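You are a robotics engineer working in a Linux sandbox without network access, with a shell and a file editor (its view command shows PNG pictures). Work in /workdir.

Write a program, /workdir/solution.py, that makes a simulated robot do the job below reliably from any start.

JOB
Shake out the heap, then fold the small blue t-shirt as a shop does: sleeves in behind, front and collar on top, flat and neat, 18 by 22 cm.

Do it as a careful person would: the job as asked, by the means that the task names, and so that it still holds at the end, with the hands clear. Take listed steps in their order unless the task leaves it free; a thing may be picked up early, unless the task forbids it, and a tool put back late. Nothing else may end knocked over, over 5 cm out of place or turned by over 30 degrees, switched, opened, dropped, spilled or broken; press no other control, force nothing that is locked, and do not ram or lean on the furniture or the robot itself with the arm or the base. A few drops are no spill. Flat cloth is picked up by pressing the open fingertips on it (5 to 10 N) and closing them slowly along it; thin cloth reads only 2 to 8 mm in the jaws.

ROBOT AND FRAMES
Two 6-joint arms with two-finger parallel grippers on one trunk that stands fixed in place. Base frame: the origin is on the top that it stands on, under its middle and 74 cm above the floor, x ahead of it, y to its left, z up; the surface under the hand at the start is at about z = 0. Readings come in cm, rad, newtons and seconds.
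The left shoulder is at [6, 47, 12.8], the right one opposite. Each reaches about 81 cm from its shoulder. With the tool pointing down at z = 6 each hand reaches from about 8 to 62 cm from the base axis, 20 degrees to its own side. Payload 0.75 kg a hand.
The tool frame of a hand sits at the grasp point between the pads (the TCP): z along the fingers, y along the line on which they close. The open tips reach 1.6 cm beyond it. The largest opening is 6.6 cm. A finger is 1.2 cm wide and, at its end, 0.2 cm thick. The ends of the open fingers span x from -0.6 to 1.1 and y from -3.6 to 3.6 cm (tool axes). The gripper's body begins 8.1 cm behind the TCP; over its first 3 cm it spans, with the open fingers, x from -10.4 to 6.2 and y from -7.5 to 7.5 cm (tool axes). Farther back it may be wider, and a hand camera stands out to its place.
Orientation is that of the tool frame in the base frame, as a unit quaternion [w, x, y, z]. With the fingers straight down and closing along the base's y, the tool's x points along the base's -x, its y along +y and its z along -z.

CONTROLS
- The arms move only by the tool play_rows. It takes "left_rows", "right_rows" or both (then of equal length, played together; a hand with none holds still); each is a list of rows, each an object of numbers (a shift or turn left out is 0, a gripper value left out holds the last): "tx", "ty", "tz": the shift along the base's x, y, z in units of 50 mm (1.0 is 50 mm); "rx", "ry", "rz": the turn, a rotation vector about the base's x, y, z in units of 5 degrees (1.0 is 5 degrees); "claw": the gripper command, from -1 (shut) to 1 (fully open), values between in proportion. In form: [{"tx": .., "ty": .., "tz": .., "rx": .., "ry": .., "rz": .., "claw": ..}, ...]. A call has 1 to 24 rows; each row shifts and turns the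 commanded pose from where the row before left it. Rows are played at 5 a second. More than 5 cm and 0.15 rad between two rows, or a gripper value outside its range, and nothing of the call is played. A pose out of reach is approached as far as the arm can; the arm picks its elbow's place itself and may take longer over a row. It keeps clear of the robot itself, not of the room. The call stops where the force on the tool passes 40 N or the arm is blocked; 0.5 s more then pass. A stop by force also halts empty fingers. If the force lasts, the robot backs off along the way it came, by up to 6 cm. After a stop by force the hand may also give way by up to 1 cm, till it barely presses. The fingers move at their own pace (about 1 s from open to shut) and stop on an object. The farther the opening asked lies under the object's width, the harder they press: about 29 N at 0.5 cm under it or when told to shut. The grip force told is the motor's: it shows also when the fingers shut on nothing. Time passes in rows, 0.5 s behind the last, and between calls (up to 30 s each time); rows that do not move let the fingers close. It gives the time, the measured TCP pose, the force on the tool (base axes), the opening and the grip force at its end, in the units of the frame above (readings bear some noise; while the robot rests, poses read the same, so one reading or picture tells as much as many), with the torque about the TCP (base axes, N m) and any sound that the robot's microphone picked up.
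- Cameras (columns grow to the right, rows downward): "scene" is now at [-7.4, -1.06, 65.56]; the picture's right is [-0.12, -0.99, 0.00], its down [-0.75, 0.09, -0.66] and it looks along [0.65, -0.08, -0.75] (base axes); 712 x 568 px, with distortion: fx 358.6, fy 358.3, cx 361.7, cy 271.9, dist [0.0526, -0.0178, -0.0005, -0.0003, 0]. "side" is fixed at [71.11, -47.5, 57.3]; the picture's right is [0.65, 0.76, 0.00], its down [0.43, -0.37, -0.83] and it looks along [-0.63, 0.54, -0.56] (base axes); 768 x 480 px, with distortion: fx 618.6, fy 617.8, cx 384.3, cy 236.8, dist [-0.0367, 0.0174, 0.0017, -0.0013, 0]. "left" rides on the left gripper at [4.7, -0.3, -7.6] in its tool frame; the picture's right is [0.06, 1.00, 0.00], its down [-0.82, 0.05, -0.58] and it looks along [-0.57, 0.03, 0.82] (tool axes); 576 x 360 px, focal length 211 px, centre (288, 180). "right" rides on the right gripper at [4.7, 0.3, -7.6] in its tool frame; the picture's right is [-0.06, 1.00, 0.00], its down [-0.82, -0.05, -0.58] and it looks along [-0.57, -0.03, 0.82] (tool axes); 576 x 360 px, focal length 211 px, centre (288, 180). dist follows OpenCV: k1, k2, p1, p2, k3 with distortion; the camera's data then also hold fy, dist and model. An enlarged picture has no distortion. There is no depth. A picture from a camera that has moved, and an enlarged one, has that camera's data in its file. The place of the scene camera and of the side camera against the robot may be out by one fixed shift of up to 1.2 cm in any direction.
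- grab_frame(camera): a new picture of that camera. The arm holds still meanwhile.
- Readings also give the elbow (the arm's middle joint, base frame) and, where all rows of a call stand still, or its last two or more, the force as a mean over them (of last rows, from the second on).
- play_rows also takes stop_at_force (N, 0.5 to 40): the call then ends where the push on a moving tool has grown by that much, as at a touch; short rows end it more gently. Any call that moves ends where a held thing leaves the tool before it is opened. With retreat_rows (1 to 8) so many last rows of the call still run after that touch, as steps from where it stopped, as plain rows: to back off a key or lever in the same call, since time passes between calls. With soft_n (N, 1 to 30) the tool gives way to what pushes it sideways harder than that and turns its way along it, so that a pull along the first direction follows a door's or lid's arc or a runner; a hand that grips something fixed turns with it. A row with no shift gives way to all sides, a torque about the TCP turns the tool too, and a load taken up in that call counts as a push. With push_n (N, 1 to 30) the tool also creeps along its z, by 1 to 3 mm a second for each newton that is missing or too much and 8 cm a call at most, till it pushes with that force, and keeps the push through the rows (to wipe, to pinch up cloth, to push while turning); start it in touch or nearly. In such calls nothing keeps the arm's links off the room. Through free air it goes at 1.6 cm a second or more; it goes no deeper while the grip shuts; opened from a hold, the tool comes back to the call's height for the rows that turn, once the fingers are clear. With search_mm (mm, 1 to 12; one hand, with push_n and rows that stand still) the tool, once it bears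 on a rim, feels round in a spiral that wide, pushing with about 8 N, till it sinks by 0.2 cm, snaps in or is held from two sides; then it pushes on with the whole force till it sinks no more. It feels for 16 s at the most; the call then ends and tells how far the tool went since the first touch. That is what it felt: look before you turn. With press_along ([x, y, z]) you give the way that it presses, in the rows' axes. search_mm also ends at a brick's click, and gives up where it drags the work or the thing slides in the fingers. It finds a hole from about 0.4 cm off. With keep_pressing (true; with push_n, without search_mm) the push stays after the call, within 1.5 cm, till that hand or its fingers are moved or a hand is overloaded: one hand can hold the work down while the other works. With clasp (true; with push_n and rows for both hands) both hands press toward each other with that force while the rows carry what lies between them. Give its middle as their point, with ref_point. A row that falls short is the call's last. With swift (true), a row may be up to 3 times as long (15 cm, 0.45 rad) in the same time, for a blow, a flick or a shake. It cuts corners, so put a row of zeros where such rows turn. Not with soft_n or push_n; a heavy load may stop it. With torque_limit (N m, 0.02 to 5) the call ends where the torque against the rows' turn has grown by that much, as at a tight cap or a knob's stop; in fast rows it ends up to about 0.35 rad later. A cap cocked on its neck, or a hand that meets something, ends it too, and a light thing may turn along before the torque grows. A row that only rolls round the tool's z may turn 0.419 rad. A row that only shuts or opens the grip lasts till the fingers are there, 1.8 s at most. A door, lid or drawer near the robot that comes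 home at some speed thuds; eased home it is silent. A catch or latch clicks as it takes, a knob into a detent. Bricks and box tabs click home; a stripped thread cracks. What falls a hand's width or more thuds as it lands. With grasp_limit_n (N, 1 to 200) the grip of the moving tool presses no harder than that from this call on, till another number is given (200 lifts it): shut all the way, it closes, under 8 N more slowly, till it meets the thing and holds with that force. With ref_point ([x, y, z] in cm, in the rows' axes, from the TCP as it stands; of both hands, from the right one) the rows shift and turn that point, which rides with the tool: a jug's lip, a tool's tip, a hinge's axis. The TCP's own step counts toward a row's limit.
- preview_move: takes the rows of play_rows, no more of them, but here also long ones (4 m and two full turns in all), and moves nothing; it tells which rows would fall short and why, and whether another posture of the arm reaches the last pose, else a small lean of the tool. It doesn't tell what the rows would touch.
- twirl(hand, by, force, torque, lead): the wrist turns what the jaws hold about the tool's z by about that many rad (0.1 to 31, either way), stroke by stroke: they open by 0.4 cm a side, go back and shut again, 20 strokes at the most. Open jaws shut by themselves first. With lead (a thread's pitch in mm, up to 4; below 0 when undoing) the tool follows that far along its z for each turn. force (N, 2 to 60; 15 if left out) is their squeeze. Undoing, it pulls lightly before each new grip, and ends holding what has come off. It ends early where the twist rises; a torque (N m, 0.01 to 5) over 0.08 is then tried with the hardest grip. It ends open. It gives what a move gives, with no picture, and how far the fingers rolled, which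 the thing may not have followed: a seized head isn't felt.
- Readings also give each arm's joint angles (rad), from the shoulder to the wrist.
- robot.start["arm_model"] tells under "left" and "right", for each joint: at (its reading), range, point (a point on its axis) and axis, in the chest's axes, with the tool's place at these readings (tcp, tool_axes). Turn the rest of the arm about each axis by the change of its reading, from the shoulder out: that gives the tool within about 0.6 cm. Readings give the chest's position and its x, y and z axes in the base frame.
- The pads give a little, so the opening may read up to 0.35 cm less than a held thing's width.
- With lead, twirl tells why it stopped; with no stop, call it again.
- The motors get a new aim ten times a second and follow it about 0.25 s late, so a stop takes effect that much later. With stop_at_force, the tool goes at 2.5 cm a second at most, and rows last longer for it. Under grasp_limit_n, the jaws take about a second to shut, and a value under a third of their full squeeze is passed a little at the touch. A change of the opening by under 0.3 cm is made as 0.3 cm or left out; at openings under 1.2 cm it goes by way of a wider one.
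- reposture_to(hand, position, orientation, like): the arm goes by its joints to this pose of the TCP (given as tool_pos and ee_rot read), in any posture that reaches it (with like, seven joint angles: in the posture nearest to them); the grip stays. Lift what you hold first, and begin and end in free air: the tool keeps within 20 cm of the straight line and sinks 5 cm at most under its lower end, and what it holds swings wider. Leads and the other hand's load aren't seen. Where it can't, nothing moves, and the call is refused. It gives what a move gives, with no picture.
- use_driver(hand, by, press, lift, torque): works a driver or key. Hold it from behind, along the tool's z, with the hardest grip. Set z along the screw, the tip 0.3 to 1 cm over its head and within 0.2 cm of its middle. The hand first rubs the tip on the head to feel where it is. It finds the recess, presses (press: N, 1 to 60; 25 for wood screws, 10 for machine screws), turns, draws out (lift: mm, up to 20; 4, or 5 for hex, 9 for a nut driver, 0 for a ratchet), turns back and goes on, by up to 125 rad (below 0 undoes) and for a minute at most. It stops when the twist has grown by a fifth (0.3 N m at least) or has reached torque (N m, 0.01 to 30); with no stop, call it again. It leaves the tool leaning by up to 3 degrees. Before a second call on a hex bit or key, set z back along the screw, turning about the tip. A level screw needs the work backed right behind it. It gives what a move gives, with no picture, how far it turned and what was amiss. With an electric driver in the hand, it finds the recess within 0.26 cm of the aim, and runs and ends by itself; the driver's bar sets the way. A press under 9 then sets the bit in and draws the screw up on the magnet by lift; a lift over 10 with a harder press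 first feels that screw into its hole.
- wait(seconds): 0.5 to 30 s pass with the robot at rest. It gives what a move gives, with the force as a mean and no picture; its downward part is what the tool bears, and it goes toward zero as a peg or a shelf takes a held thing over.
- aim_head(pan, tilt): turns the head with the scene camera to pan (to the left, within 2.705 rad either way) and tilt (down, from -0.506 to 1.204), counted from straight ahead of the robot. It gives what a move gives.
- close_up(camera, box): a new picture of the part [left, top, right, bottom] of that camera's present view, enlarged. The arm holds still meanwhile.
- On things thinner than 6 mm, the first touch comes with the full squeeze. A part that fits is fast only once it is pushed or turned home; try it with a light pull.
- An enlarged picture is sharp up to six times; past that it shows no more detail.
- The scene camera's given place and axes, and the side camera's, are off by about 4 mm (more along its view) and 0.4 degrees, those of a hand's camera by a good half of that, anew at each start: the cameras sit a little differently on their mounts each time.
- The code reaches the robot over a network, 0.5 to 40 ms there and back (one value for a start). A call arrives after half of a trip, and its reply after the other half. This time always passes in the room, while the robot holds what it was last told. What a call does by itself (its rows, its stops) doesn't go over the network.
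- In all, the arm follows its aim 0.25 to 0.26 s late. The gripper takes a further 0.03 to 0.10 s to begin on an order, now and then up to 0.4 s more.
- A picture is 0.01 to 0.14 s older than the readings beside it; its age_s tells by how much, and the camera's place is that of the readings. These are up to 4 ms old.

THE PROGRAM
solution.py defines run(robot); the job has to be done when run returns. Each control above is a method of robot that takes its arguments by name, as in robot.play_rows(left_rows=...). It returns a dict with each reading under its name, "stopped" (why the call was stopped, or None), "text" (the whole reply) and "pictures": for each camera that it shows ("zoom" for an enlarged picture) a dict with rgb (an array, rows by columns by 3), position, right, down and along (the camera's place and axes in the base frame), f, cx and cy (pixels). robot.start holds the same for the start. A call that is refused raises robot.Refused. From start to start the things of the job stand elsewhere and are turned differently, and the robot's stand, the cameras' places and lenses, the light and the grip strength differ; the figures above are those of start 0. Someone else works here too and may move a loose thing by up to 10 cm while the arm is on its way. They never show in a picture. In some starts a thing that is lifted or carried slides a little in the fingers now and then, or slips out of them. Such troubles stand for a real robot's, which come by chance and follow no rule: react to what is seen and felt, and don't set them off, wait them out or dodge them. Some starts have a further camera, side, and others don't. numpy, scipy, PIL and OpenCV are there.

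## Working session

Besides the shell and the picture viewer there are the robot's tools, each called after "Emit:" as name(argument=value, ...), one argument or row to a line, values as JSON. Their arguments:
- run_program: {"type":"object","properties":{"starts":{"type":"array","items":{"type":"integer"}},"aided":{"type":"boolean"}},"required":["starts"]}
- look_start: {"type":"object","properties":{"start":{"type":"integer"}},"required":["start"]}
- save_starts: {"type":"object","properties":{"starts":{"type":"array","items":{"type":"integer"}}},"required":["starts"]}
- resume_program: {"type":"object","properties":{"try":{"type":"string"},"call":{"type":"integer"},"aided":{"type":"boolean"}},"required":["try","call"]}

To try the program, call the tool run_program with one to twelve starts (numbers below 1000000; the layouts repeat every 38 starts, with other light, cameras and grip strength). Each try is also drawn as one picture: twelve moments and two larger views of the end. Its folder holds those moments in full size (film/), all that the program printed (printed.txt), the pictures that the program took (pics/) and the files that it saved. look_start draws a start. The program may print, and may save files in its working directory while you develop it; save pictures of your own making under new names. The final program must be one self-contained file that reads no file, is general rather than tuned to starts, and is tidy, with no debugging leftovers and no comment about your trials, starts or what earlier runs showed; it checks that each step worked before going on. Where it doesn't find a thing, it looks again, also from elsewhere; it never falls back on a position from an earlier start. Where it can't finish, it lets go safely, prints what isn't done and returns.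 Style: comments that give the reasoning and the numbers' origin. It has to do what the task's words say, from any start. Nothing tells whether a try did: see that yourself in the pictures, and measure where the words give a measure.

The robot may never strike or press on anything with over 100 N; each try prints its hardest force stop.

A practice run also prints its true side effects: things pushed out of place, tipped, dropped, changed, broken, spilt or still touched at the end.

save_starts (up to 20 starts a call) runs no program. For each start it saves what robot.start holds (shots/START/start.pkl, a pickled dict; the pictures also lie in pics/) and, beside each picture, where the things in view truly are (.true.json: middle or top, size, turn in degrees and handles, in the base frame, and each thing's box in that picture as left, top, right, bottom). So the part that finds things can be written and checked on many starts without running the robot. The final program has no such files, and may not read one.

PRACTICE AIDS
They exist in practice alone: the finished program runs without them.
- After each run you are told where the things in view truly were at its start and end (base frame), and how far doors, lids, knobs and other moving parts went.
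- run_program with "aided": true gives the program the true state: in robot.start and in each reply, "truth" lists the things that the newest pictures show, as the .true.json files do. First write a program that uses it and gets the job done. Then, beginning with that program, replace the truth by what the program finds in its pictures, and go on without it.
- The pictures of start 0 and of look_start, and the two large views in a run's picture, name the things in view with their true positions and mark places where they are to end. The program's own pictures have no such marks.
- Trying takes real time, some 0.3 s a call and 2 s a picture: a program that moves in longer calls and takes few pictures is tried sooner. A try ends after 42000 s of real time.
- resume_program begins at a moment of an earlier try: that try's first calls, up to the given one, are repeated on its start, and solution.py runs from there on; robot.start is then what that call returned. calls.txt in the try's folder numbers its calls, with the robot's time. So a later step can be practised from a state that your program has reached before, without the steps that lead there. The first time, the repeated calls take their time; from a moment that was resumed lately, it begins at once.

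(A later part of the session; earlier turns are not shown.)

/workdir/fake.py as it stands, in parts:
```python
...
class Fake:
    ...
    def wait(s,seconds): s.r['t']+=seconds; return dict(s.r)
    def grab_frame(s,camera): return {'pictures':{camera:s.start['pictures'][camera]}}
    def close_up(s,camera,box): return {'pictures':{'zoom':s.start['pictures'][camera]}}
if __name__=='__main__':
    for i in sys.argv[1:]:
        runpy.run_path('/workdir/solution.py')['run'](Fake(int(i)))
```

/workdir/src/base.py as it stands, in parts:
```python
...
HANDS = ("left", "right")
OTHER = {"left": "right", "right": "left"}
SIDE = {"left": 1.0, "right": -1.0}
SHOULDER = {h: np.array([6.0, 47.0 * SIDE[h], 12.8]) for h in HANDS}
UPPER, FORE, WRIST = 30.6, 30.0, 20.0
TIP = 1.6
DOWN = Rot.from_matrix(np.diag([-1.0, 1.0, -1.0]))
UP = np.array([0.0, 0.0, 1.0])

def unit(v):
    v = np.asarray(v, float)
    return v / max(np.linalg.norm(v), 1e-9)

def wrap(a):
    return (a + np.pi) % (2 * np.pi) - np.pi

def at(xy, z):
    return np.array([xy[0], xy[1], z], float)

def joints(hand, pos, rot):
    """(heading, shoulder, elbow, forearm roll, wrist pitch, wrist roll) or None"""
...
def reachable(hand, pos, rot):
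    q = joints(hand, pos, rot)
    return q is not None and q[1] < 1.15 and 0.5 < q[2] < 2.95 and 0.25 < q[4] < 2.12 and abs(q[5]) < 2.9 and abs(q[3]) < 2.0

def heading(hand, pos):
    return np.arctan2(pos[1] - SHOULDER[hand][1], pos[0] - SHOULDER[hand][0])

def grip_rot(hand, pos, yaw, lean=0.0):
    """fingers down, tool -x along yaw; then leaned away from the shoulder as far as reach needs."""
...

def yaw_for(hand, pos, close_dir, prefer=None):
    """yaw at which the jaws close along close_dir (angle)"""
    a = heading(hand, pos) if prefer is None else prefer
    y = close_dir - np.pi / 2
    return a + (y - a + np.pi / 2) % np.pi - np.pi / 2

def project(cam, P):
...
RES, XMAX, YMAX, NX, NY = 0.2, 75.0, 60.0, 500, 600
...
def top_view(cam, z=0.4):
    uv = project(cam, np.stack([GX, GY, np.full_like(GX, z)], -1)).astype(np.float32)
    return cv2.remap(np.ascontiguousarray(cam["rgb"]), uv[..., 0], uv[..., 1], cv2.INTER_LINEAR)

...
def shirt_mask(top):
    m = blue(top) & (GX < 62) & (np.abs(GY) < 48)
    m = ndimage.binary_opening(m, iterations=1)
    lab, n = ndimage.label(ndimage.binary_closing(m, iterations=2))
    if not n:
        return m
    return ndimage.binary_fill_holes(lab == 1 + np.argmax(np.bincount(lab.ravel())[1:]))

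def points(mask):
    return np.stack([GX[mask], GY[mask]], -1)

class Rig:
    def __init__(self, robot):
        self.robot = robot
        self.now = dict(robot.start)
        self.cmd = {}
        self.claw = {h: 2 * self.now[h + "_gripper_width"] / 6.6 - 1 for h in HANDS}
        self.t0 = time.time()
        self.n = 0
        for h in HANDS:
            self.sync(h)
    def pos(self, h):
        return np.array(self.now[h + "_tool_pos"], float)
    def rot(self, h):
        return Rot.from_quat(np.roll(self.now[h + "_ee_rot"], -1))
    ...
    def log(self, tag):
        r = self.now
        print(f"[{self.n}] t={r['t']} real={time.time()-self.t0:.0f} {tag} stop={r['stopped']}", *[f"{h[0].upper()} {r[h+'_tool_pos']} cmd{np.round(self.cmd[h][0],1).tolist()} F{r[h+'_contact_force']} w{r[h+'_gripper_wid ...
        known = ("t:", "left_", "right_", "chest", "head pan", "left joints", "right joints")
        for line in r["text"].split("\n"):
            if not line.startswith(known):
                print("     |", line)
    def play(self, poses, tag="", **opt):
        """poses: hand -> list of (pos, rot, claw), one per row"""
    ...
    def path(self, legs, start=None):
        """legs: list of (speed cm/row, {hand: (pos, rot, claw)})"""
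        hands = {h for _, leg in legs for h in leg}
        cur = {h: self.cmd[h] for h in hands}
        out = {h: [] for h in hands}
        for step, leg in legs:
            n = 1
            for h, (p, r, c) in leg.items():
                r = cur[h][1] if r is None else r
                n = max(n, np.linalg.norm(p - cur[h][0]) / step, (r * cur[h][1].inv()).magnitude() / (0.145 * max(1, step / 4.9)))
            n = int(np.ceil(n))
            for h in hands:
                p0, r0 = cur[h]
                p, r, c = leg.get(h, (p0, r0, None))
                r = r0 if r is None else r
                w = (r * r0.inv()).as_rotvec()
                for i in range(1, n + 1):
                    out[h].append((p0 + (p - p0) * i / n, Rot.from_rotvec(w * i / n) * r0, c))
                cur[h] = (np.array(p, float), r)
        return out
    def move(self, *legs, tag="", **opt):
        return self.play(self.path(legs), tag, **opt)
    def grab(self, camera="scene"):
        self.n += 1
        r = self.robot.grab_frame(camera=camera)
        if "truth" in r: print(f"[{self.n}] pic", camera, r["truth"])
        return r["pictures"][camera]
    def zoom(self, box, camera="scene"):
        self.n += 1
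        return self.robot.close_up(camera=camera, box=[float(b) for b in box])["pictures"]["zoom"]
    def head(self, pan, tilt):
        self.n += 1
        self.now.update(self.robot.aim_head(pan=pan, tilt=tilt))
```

View /workdir/v/a.png

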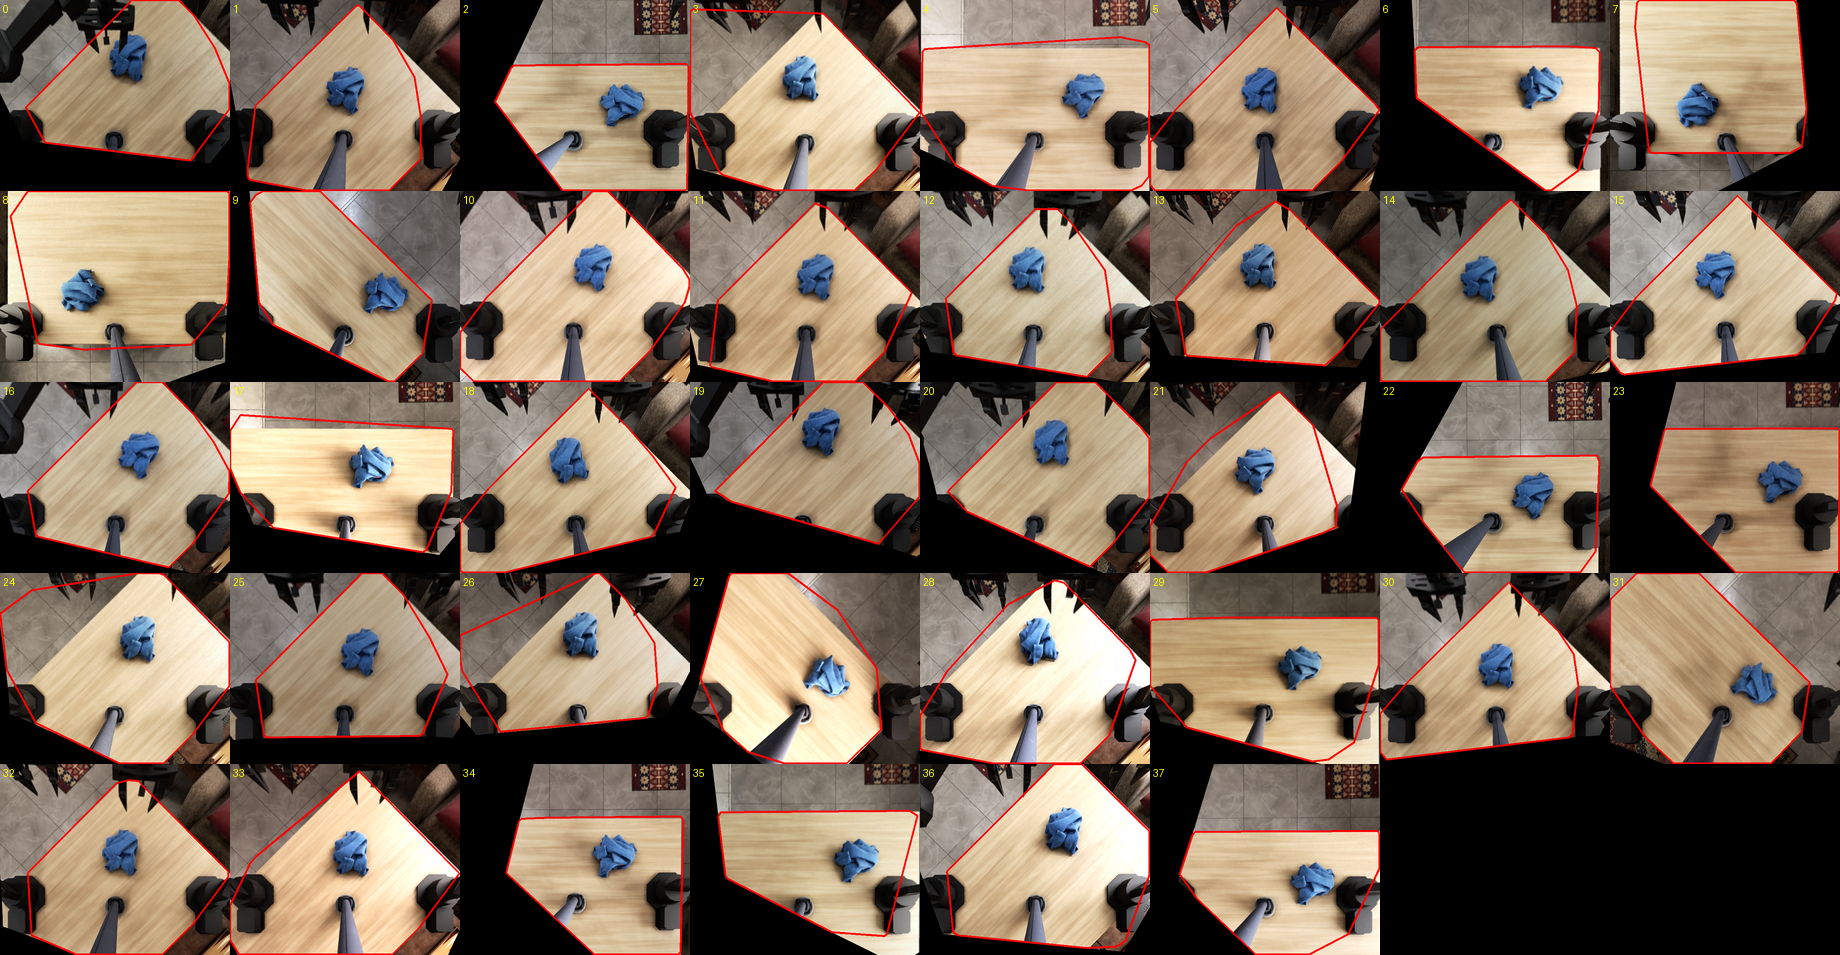

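```bash
cd /workdir; python3 - <<'E'
s=open('src/base.py').read()
s=s.replace('''        print(f"[{self.n}] t=''','''        LOG(f"[{self.n}] t=''').replace(''' for h in HANDS], flush=True)''',''' for h in HANDS])''').replace('''print("     |", line)''','''LOG("     |", line)''').replace('''if "truth" in r: print(f"[{self.n}] pic", camera, r["truth"])''','''if "truth" in r and camera == "scene":
            LOG(f"[{self.n}] pic", camera, r["truth"])
            if r["truth"]: self.truth = r["truth"][0]''')
s=s.replace('''def unit(v):''','''def LOG(*a):
    with open("log.txt", "a") as f:
        print(*a, file=f)

def unit(v):''')
s=s.replace("0.5 < q[2]","0.45 < q[2]")
open('src/base.py','w').write(s)
E
cat > src/exp3.py <<'E'

def park_pose(h):
    p = np.array([26.0, 40.0 * SIDE[h], 24.0])
    return p, grip_rot(h, p, heading(h, p)), None

def look(rig, name):
    cam = rig.grab()
    m = shirt_mask(top_view(cam))
    P = points(m)
    uv = project(cam, np.c_[P, np.zeros(len(P))])
    lo, hi = uv.min(0) - 15, uv.max(0) + 15
    z = rig.zoom([max(lo[0], 0), max(lo[1], 0), min(hi[0], 711), min(hi[1], 567)])
    rect = cv2.minAreaRect(P.astype(np.float32))
    LOG(name, "area", round(m.sum() * RES**2), "rect", np.round(rect[1], 1))
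    return points(m)

def ang(v):
    return np.arctan2(v[1], v[0])

def pinch_rot(h, xy, normal, out=None, lean0=0.0):
    best = None
    for d in np.radians(np.arange(-60, 61, 10)):
        for flip in (0, np.pi):
            yaw = normal + d - np.pi / 2 + flip
            if out is not None and np.cos(yaw - out) < 0:
                continue
            for l in np.radians(np.arange(-40, 41, 4)):
                r = Rot.from_euler("z", yaw) * DOWN * Rot.from_euler("y", l)
                cost = d * d + 2 * (l - lean0) ** 2 + (0.02 * wrap(yaw - heading(h, xy)) ** 2)
                if (best is None or cost < best[0]) and reachable(h, at(xy, 1.2), r) and reachable(h, at(xy, 6), r):
                    best = (cost, r, d, l)
    LOG("pinch_rot", h, np.round(xy, 1), np.degrees(best[2:]).round())
    return best[1]

def fit(h, p, r):
    a = heading(h, p)
    axis = np.array([np.sin(a), -np.cos(a), 0.0])
    for l in np.arange(0, 2.0, 0.04):
        q = Rot.from_rotvec(axis * l) * r
        if reachable(h, p, q):
            return np.array(p, float), q, None
    raise ValueError((h, p))

def pinch(rig, G, opening, push, hover=9):
    c = 2 * opening / 6.6 - 1
    z = {h: TIP * -G[h][1].as_matrix()[2, 2] - 0.35 for h in G}
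    rig.move((4.8, {h: (*fit(h, at(G[h][0], hover), G[h][1])[:2], c) for h in G}), (3, {h: (at(G[h][0], 3.5), G[h][1], None) for h in G}),
             (1.2, {h: (at(G[h][0], z[h]), G[h][1], None) for h in G}), tag="descend")
    for h in G:
        rig.grab(h)
    rig.grab()
    if push:
        steps = [(1, {h: (at(G[h][0], z[h]), G[h][1], float(k)) for h in G}) for k in (c, -1)]
        rig.move(*steps, tag="close", push_n=7)
        for h in G:
            rig.cmd[h] = (at(rig.cmd[h][0], rig.pos(h)[2] - 0.4), rig.cmd[h][1])
    else:
        rig.move((1, {h: (at(G[h][0], z[h]), G[h][1], -1) for h in G}), tag="close")

def release(rig, opening=3.5, park=True):
    here = {h: rig.cmd[h][0] for h in HANDS}
    rig.move((1, {h: (here[h], None, 2 * opening / 6.6 - 1) for h in HANDS}), (2.5, {h: (here[h] + 5 * UP, None, None) for h in HANDS}),
             (4.8, {h: fit(h, here[h] + 11 * UP, rig.cmd[h][1]) for h in HANDS}), (4.8, {h: park_pose(h) for h in HANDS}), tag="release")

def extreme(P, near, d, rad=7):
    Q = P[np.linalg.norm(P - near, axis=1) < rad]
    return Q[np.argmax(Q @ d)] if len(Q) else near

def hang_and_lay(rig, half, y0, top, x0, x1, shake, speed):
    R = {h: rig.cmd[h][1] for h in HANDS}
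    both = lambda x, z: {h: fit(h, np.array([x, y0 + SIDE[h] * half, z]), R[h]) for h in HANDS}
    rig.move((4, {h: fit(h, rig.cmd[h][0] + 10 * UP, R[h]) for h in HANDS}), (4.8, both(36, top)), tag="lift")
    for h in HANDS: rig.grab(h)
    rig.grab()
    if shake:
        A, B = both(32, top), both(44, top - 3)
        seq = {h: [(A[h][0], rig.cmd[h][1], None), (B[h][0], rig.cmd[h][1], None)] * 2 for h in HANDS}
        rig.play(seq, "shake", swift=True)
        rig.grab()
    rig.move((4.8, both(x0, top - 2)), *[(speed, both(x0 + (x1 - x0) * t, (top - 5) * (1 - t) + 3 * t)) for t in (0.0, 0.33, 0.66, 1)], tag="lay")
    release(rig)

def fold(rig, G, ends, height, opening, push):
    pinch(rig, G, opening, push)
    legs = []
    for t in np.linspace(0, np.pi, 9)[1:]:
        leg = {}
        for h in G:
            a, b = at(G[h][0], 1.6), ends[h]
            p = a + (b - a) * (1 - np.cos(t)) / 2 + UP * height[h] * np.sin(t)
            leg[h] = fit(h, p, G[h][1])
        legs.append((4.0, leg))
    rig.move(*legs[:4], tag="fold up")
    rig.grab(); rig.grab("side")
    rig.move(*legs[4:], tag="fold down")
    rig.grab()
    release(rig, opening)

def run(robot):
    rig = Rig(robot)
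    T = robot.start["truth"][0]
    keys = {0: (42.3, -7.6), 1: (25.9, -1.4), 10: (33.9, -10.1), 11: (29.9, -5.3), 16: (36.7, -12.2), 20: (41.9, -8.5), 24: (39.3, -11.7), 25: (31.9, -8.1), 32: (27.9, -3.1), 36: (38.1, -14.6), 26: (39.9, -2.2), 33: (26.2, -3.2)}
    v = int(np.argmin([np.linalg.norm(np.array(k) - T["centre"][:2]) for k in keys.values()]))
    shake, push = v % 2, (v // 2) % 2
    opening = (3.0, 4.2, 5.4)[v % 3]
    a_line = (8.0, 7.0, 6.0)[v // 4]
    LOG("variant", v, "shake", shake, "push", push, "opening", opening, "a", a_line)
    rig.move((4.8, {h: park_pose(h) for h in HANDS}), tag="park")
    rig.head(0, 0.98)
    P = look(rig, "heap")
    c = np.array(T["centre"][:2])
    S = dict(zip(HANDS, sorted([np.array(p[:2]) for p in T["own_corners"][2:]], key=lambda p: -p[1])))
    G = {h: (S[h], pinch_rot(h, S[h], ang(S[h] - c) + np.pi / 2, out=ang(S[h] - c), lean0=0.15)) for h in HANDS}
    pinch(rig, G, 5.5, 0, hover=14)
    y0 = -2.0
    hang_and_lay(rig, 20, y0, 41, 46, 15, 1, 4.8)
    P = look(rig, "first lay")
    H = dict(zip(HANDS, sorted([np.array(p[:2]) for p in rig.truth["own_corners"][:2]], key=lambda p: -p[1])))
    v_ = unit(H["left"] - H["right"]); u_ = np.array([v_[1], -v_[0]])
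    G = {}
    for h in HANDS:
        k = extreme(P, H[h], unit(u_ + SIDE[h] * v_))
        q = k - 1.0 * u_ - 1.5 * SIDE[h] * v_
        G[h] = (q, pinch_rot(h, q, ang(u_ + (v % 2) * SIDE[h] * v_)))
    pinch(rig, G, max(opening, 4.2), push)
    half = min(14.5, np.linalg.norm(G["left"][0] - G["right"][0]) / 2)
    hang_and_lay(rig, half, y0, 46, 52, 11, shake, (4.8, 3.2)[(v // 3) % 2])
    P = look(rig, "flat")
    T = rig.truth
    H = sorted([np.array(p[:2]) for p in T["own_corners"][:2]], key=lambda p: -p[1])
    S = sorted([np.array(p[:2]) for p in T["own_corners"][2:]], key=lambda p: -p[1])
    hem = (H[0] + H[1]) / 2
    u = unit(np.array(T["neck"][:2]) - hem); w = np.array([-u[1], u[0]])
    if T["lies_open"] < 0.62 or u[0] < 0.8:
        return
    for i, h in enumerate(HANDS):
        s, o = SIDE[h], OTHER[h]
        band = P[np.abs((P - hem) @ u - 2.5) < 1.0]
        k = band[np.argmax(band @ (s * w))] - 0.7 * s * w
        cuff = extreme(P, S[i], unit(s * w - 0.4 * u), 6) - 1.0 * unit(s * w - 0.4 * u)
        G = {o: (k, pinch_rot(o, k, ang(w))), h: (cuff, pinch_rot(h, cuff, ang(w)))}
        d = {g: (G[g][0] - hem) @ (s * w) - a_line for g in G}
        ends = {g: at(G[g][0] - s * w * (2 * d[g] - 2.5), 3.0) for g in G}
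        LOG("fold", d)
        fold(rig, G, ends, {g: max(3, 0.65 * d[g]) for g in G}, opening, push)
        P = look(rig, "side " + h)
    G = {}
    mid = np.mean(np.percentile((P - hem) @ w, [2, 98]))
    for h in HANDS:
        band = P[np.abs((P - hem) @ w - mid - 7.0 * SIDE[h]) < 0.6]
        k = band[np.argmax(band @ u)] - 1.5 * u
        G[h] = (k, pinch_rot(h, k, ang(u), out=ang(SIDE[h] * w), lean0=0.28))
    low = np.percentile((P - hem) @ u, 0.5)
    ends = {h: at(G[h][0] - u * ((G[h][0] - hem) @ u - low - 1.0), 4.5) for h in G}
    fold(rig, G, ends, {h: (10, 15)[v % 2] for h in G}, max(opening, 4.2), push)
    look(rig, "end")
    rig.grab("side")
E
cat src/base.py src/exp3.py > solution.py
cat > /tmp/t.py <<'E'
exec(open('/workdir/solution.py').read())
r=Rot.from_euler("z",np.pi/2)*DOWN*Rot.from_euler("y",0.28); print(r.as_matrix().round(2))
E
python3 /tmp/t.py; cd /tmp; rm -f log.txt; for i in 0 1 10 11 16 20 24 25 32 36 26 33; do python3 /workdir/fake.py $i 2>&1 | tail -1; done; grep -E "pinch_rot|variant" log.txt | head -30; grep -E "^\[" log.txt | tail -12 | cut -c1-200
```

```text
[[-0.   -1.   -0.  ]
 [-0.96  0.   -0.28]
 [ 0.28  0.   -0.96]]
ValueError: ('left', array([36., 18., 41.]))
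ValueError: ('left', array([25.54, 18.  , 14.22]))
ValueError: ('left', array([36., 18., 41.]))
ValueError: ('left', array([32., 18., 41.]))
AttributeError: 'Rig' object has no attribute 'truth'
ValueError: ('left', array([36., 18., 41.]))
ValueError: ('left', array([36., 18., 41.]))
ValueError: ('left', array([36., 18., 41.]))
ValueError: ('left', array([36., 18., 41.]))
ValueError: ('left', array([36., 18., 41.]))
ValueError: ('left', array([36., 18., 41.]))
ValueError: ('left', array([36., 18., 41.]))
variant 0 shake 0 push 0 opening 3.0 a 8.0
pinch_rot left [36.3  0. ] [10.  8.]
pinch_rot right [ 51. -11.] [0. 4.]
variant 1 shake 1 push 0 opening 4.2 a 8.0
pinch_rot left [20.8  6.8] [ 0. 12.]
pinch_rot right [34.1 -5.8] [0. 8.]
variant 2 shake 0 push 1 opening 5.4 a 8.0
pinch_rot left [28.8 -1.9] [10.  8.]
pinch_rot right [ 42.1 -14.5] [0. 8.]
variant 3 shake 1 push 1 opening 3.0 a 8.0
pinch_rot left [24.1  2.4] [0. 8.]
pinch_rot right [38.6 -8.9] [0. 8.]
variant 4 shake 0 push 0 opening 4.2 a 7.0
pinch_rot left [33.5 -3.1] [-10.   8.]
pinch_rot right [ 43.8 -18.2] [0. 8.]
variant 5 shake 1 push 0 opening 5.4 a 7.0
pinch_rot left [34.5 -2.4] [0. 8.]
pinch_rot right [ 51.2 -10. ] [0. 0.]
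variant 6 shake 0 push 1 opening 3.0 a 7.0
pinch_rot left [32.1 -5.2] [0. 8.]
pinch_rot right [ 48.4 -13.5] [0. 8.]
variant 7 shake 1 push 1 opening 4.2 a 7.0
pinch_rot left [26.4 -0.1] [10.  8.]
pinch_rot right [ 40.4 -12. ] [0. 8.]
variant 8 shake 0 push 0 opening 5.4 a 6.0
pinch_rot left [21.2  3.9] [0. 8.]
pinch_rot right [36.8 -5.7] [0. 8.]
variant 9 shake 1 push 0 opening 3.0 a 6.0
pinch_rot left [31.8 -7.2] [0. 8.]
pinch_rot right [ 46.9 -17.7] [0. 8.]
[1] t=2.1 real=0 park stop=None L [26.0, 40.0, 24.0] cmd[26.0, 40.0, 24.0] F[0.7, -0.4, -0.4] w6.6 g0.0 R [26.0, -40.0, 24.0] cmd[26.0, -40.0, 24.0] F[1.0, 0.4, -0.7] w6.6 g0.1
[5] t=8.4 real=0 descend stop=None L [31.8, -7.2, 2.37] cmd[31.8, -7.2, 2.4] F[0.7, -0.4, -0.4] w5.5 g0.0 R [46.9, -17.7, 2.37] cmd[46.9, -17.7, 2.4] F[1.0, 0.4, -0.7] w5.5 g0.1
[6] t=9.1 real=0 descend stop=None L [31.8, -7.2, 1.24] cmd[31.8, -7.2, 1.2] F[0.7, -0.4, -0.4] w5.5 g0.0 R [46.9, -17.7, 1.24] cmd[46.9, -17.7, 1.2] F[1.0, 0.4, -0.7] w5.5 g0.1
[10] t=9.8 real=0 close stop=None L [31.8, -7.2, 1.24] cmd[31.8, -7.2, 1.2] F[0.7, -0.4, -0.4] w0.4 g0.0 R [46.9, -17.7, 1.24] cmd[46.9, -17.7, 1.2] F[1.0, 0.4, -0.7] w0.4 g0.1
[1] t=1.7 real=0 park stop=None L [26.0, 40.0, 24.0] cmd[26.0, 40.0, 24.0] F[0.3, -0.6, -0.1] w6.59 g0.1 R [26.0, -40.0, 24.0] cmd[26.0, -40.0, 24.0] F[0.1, -1.2, -0.2] w6.59 g0.1
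[5] t=8.0 real=0 descend stop=None L [32.5, 4.0, 3.5] cmd[32.5, 4.0, 3.5] F[0.3, -0.6, -0.1] w5.5 g0.1 R [49.1, -3.8, 3.5] cmd[49.1, -3.8, 3.5] F[0.1, -1.2, -0.2] w5.5 g0.1
[6] t=8.9 real=0 descend stop=None L [32.5, 4.0, 1.23] cmd[32.5, 4.0, 1.2] F[0.3, -0.6, -0.1] w5.5 g0.1 R [49.1, -3.8, 1.22] cmd[49.1, -3.8, 1.2] F[0.1, -1.2, -0.2] w5.5 g0.1
[10] t=9.6 real=0 close stop=None L [32.5, 4.0, 1.23] cmd[32.5, 4.0, 1.2] F[0.3, -0.6, -0.1] w0.4 g0.1 R [49.1, -3.8, 1.22] cmd[49.1, -3.8, 1.2] F[0.1, -1.2, -0.2] w0.4 g0.1
[1] t=1.9 real=0 park stop=None L [26.0, 40.0, 24.0] cmd[26.0, 40.0, 24.0] F[0.7, -0.3, 0.1] w6.6 g0.0 R [26.0, -40.0, 24.0] cmd[26.0, -40.0, 24.0] F[0.5, 0.0, 0.0] w6.6 g0.0
[5] t=8.2 real=0 descend stop=None L [18.7, 3.0, 3.5] cmd[18.7, 3.0, 3.5] F[0.7, -0.3, 0.1] w5.5 g0.0 R [35.4, -4.7, 3.5] cmd[35.4, -4.7, 3.5] F[0.5, 0.0, 0.0] w5.5 g0.0
[6] t=9.1 real=0 descend stop=None L [18.7, 3.0, 1.23] cmd[18.7, 3.0, 1.2] F[0.7, -0.3, 0.1] w5.5 g0.0 R [35.4, -4.7, 1.23] cmd[35.4, -4.7, 1.2] F[0.5, 0.0, 0.0] w5.5 g0.0
[10] t=9.8 real=0 close stop=None L [18.7, 3.0, 1.23] cmd[18.7, 3.0, 1.2] F[0.7, -0.3, 0.1] w0.4 g0.0 R [35.4, -4.7, 1.23] cmd[35.4, -4.7, 1.2] F[0.5, 0.0, 0.0] w0.4 g0.0
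```

```bash
cd /workdir; python3 - <<'E'
s=open('src/base.py').read()
s=s.replace('''def yaw_for(''','''def split(hand, pos, rot):
    """(tilt rotation vector, yaw within half a turn of the arm's heading)"""
    z = rot.as_matrix()[:, 2]
    tilt = unit(np.cross(-UP, z)) * np.arccos(np.clip(-z[2], -1, 1))
    yaw = (Rot.from_rotvec(-tilt) * rot * DOWN.inv()).as_rotvec()[2]
    a = heading(hand, pos)
    return tilt, a + wrap(yaw - a)

def join(tilt, yaw):
    return Rot.from_rotvec(tilt) * Rot.from_euler("z", yaw) * DOWN

def fit(h, p, r):
    a = heading(h, p)
    axis = np.array([np.sin(a), -np.cos(a), 0.0])
    tilt, yaw = split(h, p, r)
    yaw = a + np.clip(yaw - a, -2.7, 2.7)
    for l in np.arange(0, 2.0, 0.04):
        for sgn in (1, -1):
            q = join(tilt + sgn * axis * l, yaw)
            if reachable(h, p, q):
                return np.array(p, float), q, None
    raise ValueError((h, p))

BALLS = np.array([[0, 0, 0, 1.2], [0, 0, -3, 2.8], [0, -2.5, -6, 2.5], [0, 2.5, -6, 2.5], [0, -5.2, -9.8, 3], [0, 5.2, -9.8, 3], [0, 0, -10, 4],
                  [-7.6, 0, -11, 3.6], [4.2, 0, -9, 2.4], [0, 0, -15, 3.8], [0, 0, -20, 3.8]], float)

def balls(h, p, r):
    B = np.c_[p + r.apply(BALLS[:, :3]), BALLS[:, 3]]
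    q = joints(h, p, r)
    if q is None:
        return B
    elbow = SHOULDER[h] + UPPER * np.array([np.sin(q[1] + 0.197) * np.cos(q[0]), np.sin(q[1] + 0.197) * np.sin(q[0]), np.cos(q[1] + 0.197)])
    arm = B[-1, :3] + np.linspace(0.2, 1, 5)[:, None] * (elbow - B[-1, :3])
    return np.r_[B, np.c_[arm, np.full(5, 3.6)]]

def gap(A, B):
    return (np.linalg.norm(A[:, None, :3] - B[None, :, :3], axis=2) - A[:, None, 3] - B[None, :, 3]).min()

def yaw_for(''')
old=s[s.index("            n = 1\n"):s.index("        return out\n")]
new='''            goal = {}
            for h in hands:
                p, r, c = leg.get(h, (cur[h][0], None, None))
                goal[h] = (np.array(p, float), cur[h][1] if r is None else r, c)
            ends = {h: (split(h, *cur[h]), split(h, *goal[h][:2])) for h in hands}
            n = max(max(np.linalg.norm(goal[h][0] - cur[h][0]) / step, np.hypot(np.linalg.norm(b[0] - a[0]), b[1] - a[1]) / (0.125 * max(1, step / 4.9))) for h, (a, b) in ends.items())
            n = max(1, int(np.ceil(n - 1e-6)))
            for h, (a, b) in ends.items():
                for t in np.arange(1, n + 1) / n:
                    out[h].append((cur[h][0] + (goal[h][0] - cur[h][0]) * t, join(a[0] + (b[0] - a[0]) * t, a[1] + (b[1] - a[1]) * t), goal[h][2]))
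                cur[h] = goal[h][:2]
'''
s=s.replace(old,new).replace("        self.n = 0\n","        self.n = 0\n        self.truth = robot.start.get('truth', [None])[0]\n")
open('src/base.py','w').write(s)
s=open('src/exp3.py').read()
s=s[:s.index("def pinch_rot")]+'''def pinch_options(h, xy, normal):
    out = []
    for d in np.radians(np.arange(-60, 61, 15)):
        for flip in (0, np.pi):
            yaw = normal + d - np.pi / 2 + flip
            turn = wrap(yaw - heading(h, xy))
            for l in np.radians(np.arange(-40, 41, 5)):
                r = Rot.from_euler("z", yaw) * DOWN * Rot.from_euler("y", l)
                if abs(turn) < 2.6 and reachable(h, at(xy, 1.2), r) and reachable(h, at(xy, 5), r):
                    out.append((d * d + 2 * l * l + 0.03 * turn**2, r, d, l))
    return sorted(out, key=lambda o: o[0])[:120]

def pair(T):
    O = {h: pinch_options(h, *T[h]) for h in HANDS}
    B = {h: [balls(h, at(T[h][0], 1.5), o[1]) for o in O[h]] for h in HANDS}
    order = sorted((a[0] + b[0], i, j) for i, a in enumerate(O["left"]) for j, b in enumerate(O["right"]))
    for _, i, j in order:
        if gap(B["left"][i], B["right"][j]) > 2.5:
            break
    LOG("pair", [(np.round(T[h][0], 1).tolist(), np.degrees(O[h][k][2:]).round().tolist()) for h, k in zip(HANDS, (i, j))], round(gap(B["left"][i], B["right"][j]), 1))
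    return {h: (T[h][0], O[h][k][1]) for h, k in zip(HANDS, (i, j))}

'''+s[s.index("def pinch(rig"):]
s=s.replace("G = {h: (S[h], pinch_rot(h, S[h], ang(S[h] - c) + np.pi / 2, out=ang(S[h] - c), lean0=0.15)) for h in HANDS}","G = pair({h: (S[h], ang(S[h] - c) + np.pi / 2) for h in HANDS})")
s=s.replace("G[h] = (q, pinch_rot(h, q, ang(u_ + (v % 2) * SIDE[h] * v_)))","G[h] = (q, ang(u_ + (v % 2) * SIDE[h] * v_))\n    G = pair(G)")
s=s.replace("G = {o: (k, pinch_rot(o, k, ang(w))), h: (cuff, pinch_rot(h, cuff, ang(w)))}","G = pair({o: (k, ang(w)), h: (cuff, ang(w))})")
s=s.replace("G[h] = (k, pinch_rot(h, k, ang(u), out=ang(SIDE[h] * w), lean0=0.28))","G[h] = (k, ang(u))\n    G = pair(G)")
open('src/exp3.py','w').write(s)
s=open('fake.py').read()
s=s.replace("    def grab_frame(s,camera): return {'pictures':{camera:s.start['pictures'][camera]}}","""    def grab_frame(s,camera):
        r={'pictures':{camera:s.start['pictures'][camera]}}
        if camera=='scene' and s.r['t']>12:
            import geo,cv2
            cam=dict(s.start['pictures'][camera]); im=np.full_like(cam['rgb'],(200,170,120))
            half=[(0,16),(24,15.5),(22,19.5),(30,24),(36,14),(40,5.5),(39,0)]
            P=np.array([(10+a,-2+b,0) for a,b in half]+[(10+a,-2-b,0) for a,b in half[::-1]],float)
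            cv2.fillPoly(im,[geo.project(cam,P).astype(np.int32)],(60,110,180)); cam['rgb']=im
            r={'pictures':{camera:cam},'truth':[dict(own_corners=[[10,13,0],[10,-17,0],[39,21,0],[39,-25,0]],neck=[49,-2,0],lies_open=.9)]}
        return r""")
open('fake.py','w').write(s)
E
cat src/base.py src/exp3.py > solution.py; cd /tmp; rm -f log.txt; for i in 0 1 10 11 16 20 24 25 32 36 26 33; do PYTHONPATH=/workdir python3 /workdir/fake.py $i 2>&1 | tail -1; done; grep -E "pair|variant" log.txt | head -20; grep -E "^\[" log.txt | grep -v pic| tail -32 | cut -c1-170
```

```text
ModuleNotFoundError: No module named 'cv2'
ModuleNotFoundError: No module named 'cv2'
ModuleNotFoundError: No module named 'cv2'
ModuleNotFoundError: No module named 'cv2'
ModuleNotFoundError: No module named 'cv2'
ModuleNotFoundError: No module named 'cv2'
ModuleNotFoundError: No module named 'cv2'
ModuleNotFoundError: No module named 'cv2'
ModuleNotFoundError: No module named 'cv2'
ModuleNotFoundError: No module named 'cv2'
ModuleNotFoundError: No module named 'cv2'
ModuleNotFoundError: No module named 'cv2'grep: log.txt: No such file or directory
grep: log.txt: No such file or directory
```

```bash
cd /tmp; rm -f log.txt; for i in 0 1 10 11 16 20 24 25 32 36 26 33; do python3 /workdir/fake.py $i 2>&1 | tail -1; done; grep -E "pair|variant" log.txt | head -20; grep -E "^\[" log.txt | grep -v pic| tail -26 | cut -c1-170
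```

```text
variant 0 shake 0 push 0 opening 3.0 a 8.0
pair [([36.3, 0.0], [0.0, -5.0]), ([51.0, -11.0], [0.0, 5.0])] 3.0
pair [([15.8, 12.1], [0.0, 0.0]), ([15.8, -16.1], [0.0, 0.0])] 5.8
pair [([39.2, 20.5], [0.0, 0.0]), ([13.4, 13.1], [15.0, -15.0])] 12.7
pair [([13.4, -17.1], [-30.0, -30.0]), ([40.2, -24.9], [0.0, 0.0])] 17.2
pair [([47.7, 4.8], [-15.0, 5.0]), ([47.9, -8.4], [0.0, 10.0])] 2.6
variant 1 shake 1 push 0 opening 4.2 a 8.0
pair [([20.8, 6.8], [0.0, -5.0]), ([34.1, -5.8], [0.0, 5.0])] 3.0
pair [([15.8, 12.3], [0.0, 0.0]), ([15.8, -16.3], [0.0, 0.0])] 10.7
pair [([39.4, 20.7], [0.0, 0.0]), ([13.4, 13.3], [15.0, -20.0])] 14.0
pair [([13.4, -17.1], [-30.0, -30.0]), ([40.0, -24.7], [0.0, 0.0])] 17.0
pair [([47.9, 4.4], [0.0, 10.0]), ([47.9, -8.4], [0.0, 10.0])] 2.9
variant 2 shake 0 push 1 opening 5.4 a 8.0
pair [([28.8, -1.9], [0.0, -5.0]), ([42.1, -14.5], [0.0, 5.0])] 3.0
pair [([15.8, 12.3], [0.0, 0.0]), ([15.8, -16.1], [0.0, 0.0])] 6.0
pair [([40.0, 21.1], [0.0, 0.0]), ([12.2, 13.3], [15.0, -15.0])] 14.6
pair [([13.0, -17.1], [-30.0, -30.0]), ([39.6, -24.5], [0.0, 0.0])] 16.9
pair [([47.9, 4.8], [0.0, 10.0]), ([47.9, -8.2], [0.0, 10.0])] 3.1
variant 3 shake 1 push 1 opening 3.0 a 8.0
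pair [([24.1, 2.4], [0.0, -5.0]), ([38.6, -8.9], [0.0, 5.0])] 3.1
[9] t=7.1 real=0 close stop=None L [18.7, 3.0, 1.24] cmd[18.7, 3.0, 1.2] F[0.7, -0.3, 0.1] w0.4 g0.0 R [35.4, -4.7, 1.24] cmd[35.4, -4.7, 1.2] F[0.5, 0.0, 0.0] w0.4 g0.0
[10] t=9.8 real=0 lift stop=None L [36.0, 18.0, 41.0] cmd[36.0, 18.0, 41.0] F[0.7, -0.3, 0.1] w0.4 g0.0 R [36.0, -22.0, 41.0] cmd[36.0, -22.0, 41.0] F[0.5, 0.0, 0.0] w0.4
[14] t=11.1 real=0 shake stop=None L [44.0, 18.0, 38.0] cmd[44.0, 18.0, 38.0] F[0.7, -0.3, 0.1] w0.4 g0.0 R [44.0, -22.0, 38.0] cmd[44.0, -22.0, 38.0] F[0.5, 0.0, 0.0] w0
[16] t=14.6 real=0 lay stop=None L [15.0, 18.0, 3.0] cmd[15.0, 18.0, 3.0] F[0.7, -0.3, 0.1] w0.4 g0.0 R [15.0, -22.0, 3.0] cmd[15.0, -22.0, 3.0] F[0.5, 0.0, 0.0] w0.4 g0.
[17] t=17.3 real=0 release stop=None L [26.0, 40.0, 24.0] cmd[26.0, 40.0, 24.0] F[0.7, -0.3, 0.1] w3.4999999999999996 g0.0 R [26.0, -40.0, 24.0] cmd[26.0, -40.0, 24.0] F[
[20] t=20.0 real=0 descend stop=None L [15.8, 12.3, 1.25] cmd[15.8, 12.3, 1.2] F[0.7, -0.3, 0.1] w5.4 g0.0 R [15.8, -16.1, 1.25] cmd[15.8, -16.1, 1.2] F[0.5, 0.0, 0.0] w5
[24] t=20.9 real=0 close stop=None L [15.8, 12.3, 1.25] cmd[15.8, 12.3, 1.2] F[0.7, -0.3, 0.1] w0.4 g0.0 R [15.8, -16.1, 1.25] cmd[15.8, -16.1, 1.2] F[0.5, 0.0, 0.0] w0.4
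[25] t=23.8 real=0 lift stop=None L [36.0, 12.2, 46.4] cmd[36.0, 12.2, 46.0] F[0.7, -0.3, 0.1] w0.4 g0.0 R [36.0, -16.2, 46.4] cmd[36.0, -16.2, 46.0] F[0.5, 0.0, 0.0] w0.
[29] t=25.1 real=0 shake stop=None L [44.0, 12.2, 43.4] cmd[44.0, 12.2, 43.0] F[0.7, -0.3, 0.1] w0.4 g0.0 R [44.0, -16.2, 43.4] cmd[44.0, -16.2, 43.0] F[0.5, 0.0, 0.0] w0
[31] t=30.2 real=0 lay stop=None L [11.0, 12.2, 3.4] cmd[11.0, 12.2, 3.0] F[0.7, -0.3, 0.1] w0.4 g0.0 R [11.0, -16.2, 3.4] cmd[11.0, -16.2, 3.0] F[0.5, 0.0, 0.0] w0.4 g0.
[32] t=33.1 real=0 release stop=None L [26.0, 40.0, 24.4] cmd[26.0, 40.0, 24.0] F[0.7, -0.3, 0.1] w3.4999999999999996 g0.0 R [26.0, -40.0, 24.4] cmd[26.0, -40.0, 24.0] F[
[35] t=36.8 real=0 descend stop=None L [39.77, 20.67, 1.65] cmd[39.8, 20.7, 1.2] F[0.7, -0.3, 0.1] w5.4 g0.0 R [12.0, 13.3, 1.6] cmd[12.0, 13.3, 1.2] F[0.5, 0.0, 0.0] w5.
[39] t=37.7 real=0 close stop=None L [39.77, 20.67, 1.65] cmd[39.8, 20.7, 1.2] F[0.7, -0.3, 0.1] w0.4 g0.0 R [12.0, 13.3, 1.6] cmd[12.0, 13.3, 1.2] F[0.5, 0.0, 0.0] w0.4 
[40] t=39.8 real=0 fold up stop=None L [39.77, 5.25, 13.54] cmd[39.8, 5.3, 13.1] F[0.7, -0.3, 0.1] w0.4 g0.0 R [12.0, 5.25, 8.74] cmd[12.0, 5.3, 8.3] F[0.5, 0.0, 0.0] w0.
[43] t=41.9 real=0 fold down stop=None L [39.77, -10.17, 3.4] cmd[39.8, -10.2, 3.0] F[0.7, -0.3, 0.1] w0.4 g0.0 R [12.0, -2.8, 3.4] cmd[12.0, -2.8, 3.0] F[0.5, 0.0, 0.0] 
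[45] t=45.8 real=0 release stop=None L [26.0, 40.0, 24.4] cmd[26.0, 40.0, 24.0] F[0.7, -0.3, 0.1] w5.4 g0.0 R [26.0, -40.0, 24.4] cmd[26.0, -40.0, 24.0] F[0.5, 0.0, 0.0] 
[48] t=49.9 real=1 descend stop=None L [13.4, -16.9, 1.44] cmd[13.4, -16.9, 1.0] F[0.7, -0.3, 0.1] w5.4 g0.0 R [39.97, -24.67, 1.65] cmd[40.0, -24.7, 1.2] F[0.5, 0.0, 0.0
[52] t=50.8 real=1 close stop=None L [13.4, -16.9, 1.44] cmd[13.4, -16.9, 1.0] F[0.7, -0.3, 0.1] w0.4 g0.0 R [39.97, -24.67, 1.65] cmd[40.0, -24.7, 1.2] F[0.5, 0.0, 0.0] 
[53] t=52.9 real=1 fold up stop=None L [13.4, -9.25, 8.49] cmd[13.4, -9.2, 8.1] F[0.7, -0.3, 0.1] w0.4 g0.0 R [39.97, -9.25, 13.54] cmd[40.0, -9.3, 13.1] F[0.5, 0.0, 0.0]
[56] t=55.0 real=1 fold down stop=None L [13.4, -1.6, 3.4] cmd[13.4, -1.6, 3.0] F[0.7, -0.3, 0.1] w0.4 g0.0 R [39.97, 6.17, 3.4] cmd[40.0, 6.2, 3.0] F[0.5, 0.0, 0.0] w0.4
[58] t=58.7 real=1 release stop=None L [26.0, 40.0, 24.4] cmd[26.0, 40.0, 24.0] F[0.7, -0.3, 0.1] w5.4 g0.0 R [26.0, -40.0, 24.4] cmd[26.0, -40.0, 24.0] F[0.5, 0.0, 0.0] 
[61] t=63.2 real=1 descend stop=None L [47.9, 4.6, 1.63] cmd[47.9, 4.6, 1.2] F[0.7, -0.3, 0.1] w5.4 g0.0 R [47.7, -8.4, 1.63] cmd[47.7, -8.4, 1.2] F[0.5, 0.0, 0.0] w5.4 g
[65] t=64.1 real=1 close stop=None L [47.9, 4.6, 1.63] cmd[47.9, 4.6, 1.2] F[0.7, -0.3, 0.1] w0.4 g0.0 R [47.7, -8.4, 1.63] cmd[47.7, -8.4, 1.2] F[0.5, 0.0, 0.0] w0.4 g0.
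[66] t=66.2 real=1 fold up stop=None L [29.55, 4.6, 18.45] cmd[29.6, 4.6, 18.0] F[0.7, -0.3, 0.1] w0.4 g0.0 R [29.45, -8.4, 18.45] cmd[29.5, -8.4, 18.0] F[0.5, 0.0, 0.0] 
[69] t=68.3 real=1 fold down stop=None L [11.2, 4.6, 4.9] cmd[11.2, 4.6, 4.5] F[0.7, -0.3, 0.1] w0.4 g0.0 R [11.2, -8.4, 4.9] cmd[11.2, -8.4, 4.5] F[0.5, 0.0, 0.0] w0.4 g
[71] t=72.4 real=1 release stop=None L [26.0, 40.0, 24.4] cmd[26.0, 40.0, 24.0] F[0.7, -0.3, 0.1] w5.4 g0.0 R [26.0, -40.0, 24.4] cmd[26.0, -40.0, 24.0] F[0.5, 0.0, 0.0] 
```

```bash
cd /workdir; python3 - <<'E'
s=open('src/base.py').read()
s=s.replace('''        print(*a, file=f)
''','''        print(*a, file=f)
    print(*a)
''')
open('src/base.py','w').write(s)
E
cat > src/tail.py <<'E'

_run = run
def run(robot):
    try:
        _run(robot)
    except Exception:
        import traceback
        LOG(traceback.format_exc())
    print("=" * 3200)
E
cat src/base.py src/exp3.py src/tail.py > solution.py; cd /tmp;  python3 /workdir/fake.py 0 | tail -3 | cut -c1-200
```

```text
[70] pic scene [{'own_corners': [[10, 13, 0], [10, -17, 0], [39, 21, 0], [39, -25, 0]], 'neck': [49, -2, 0], 'lies_open': 0.9}]
end area 1325 rect [40.  47.6]
========================================================================================================================================================================================================
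```

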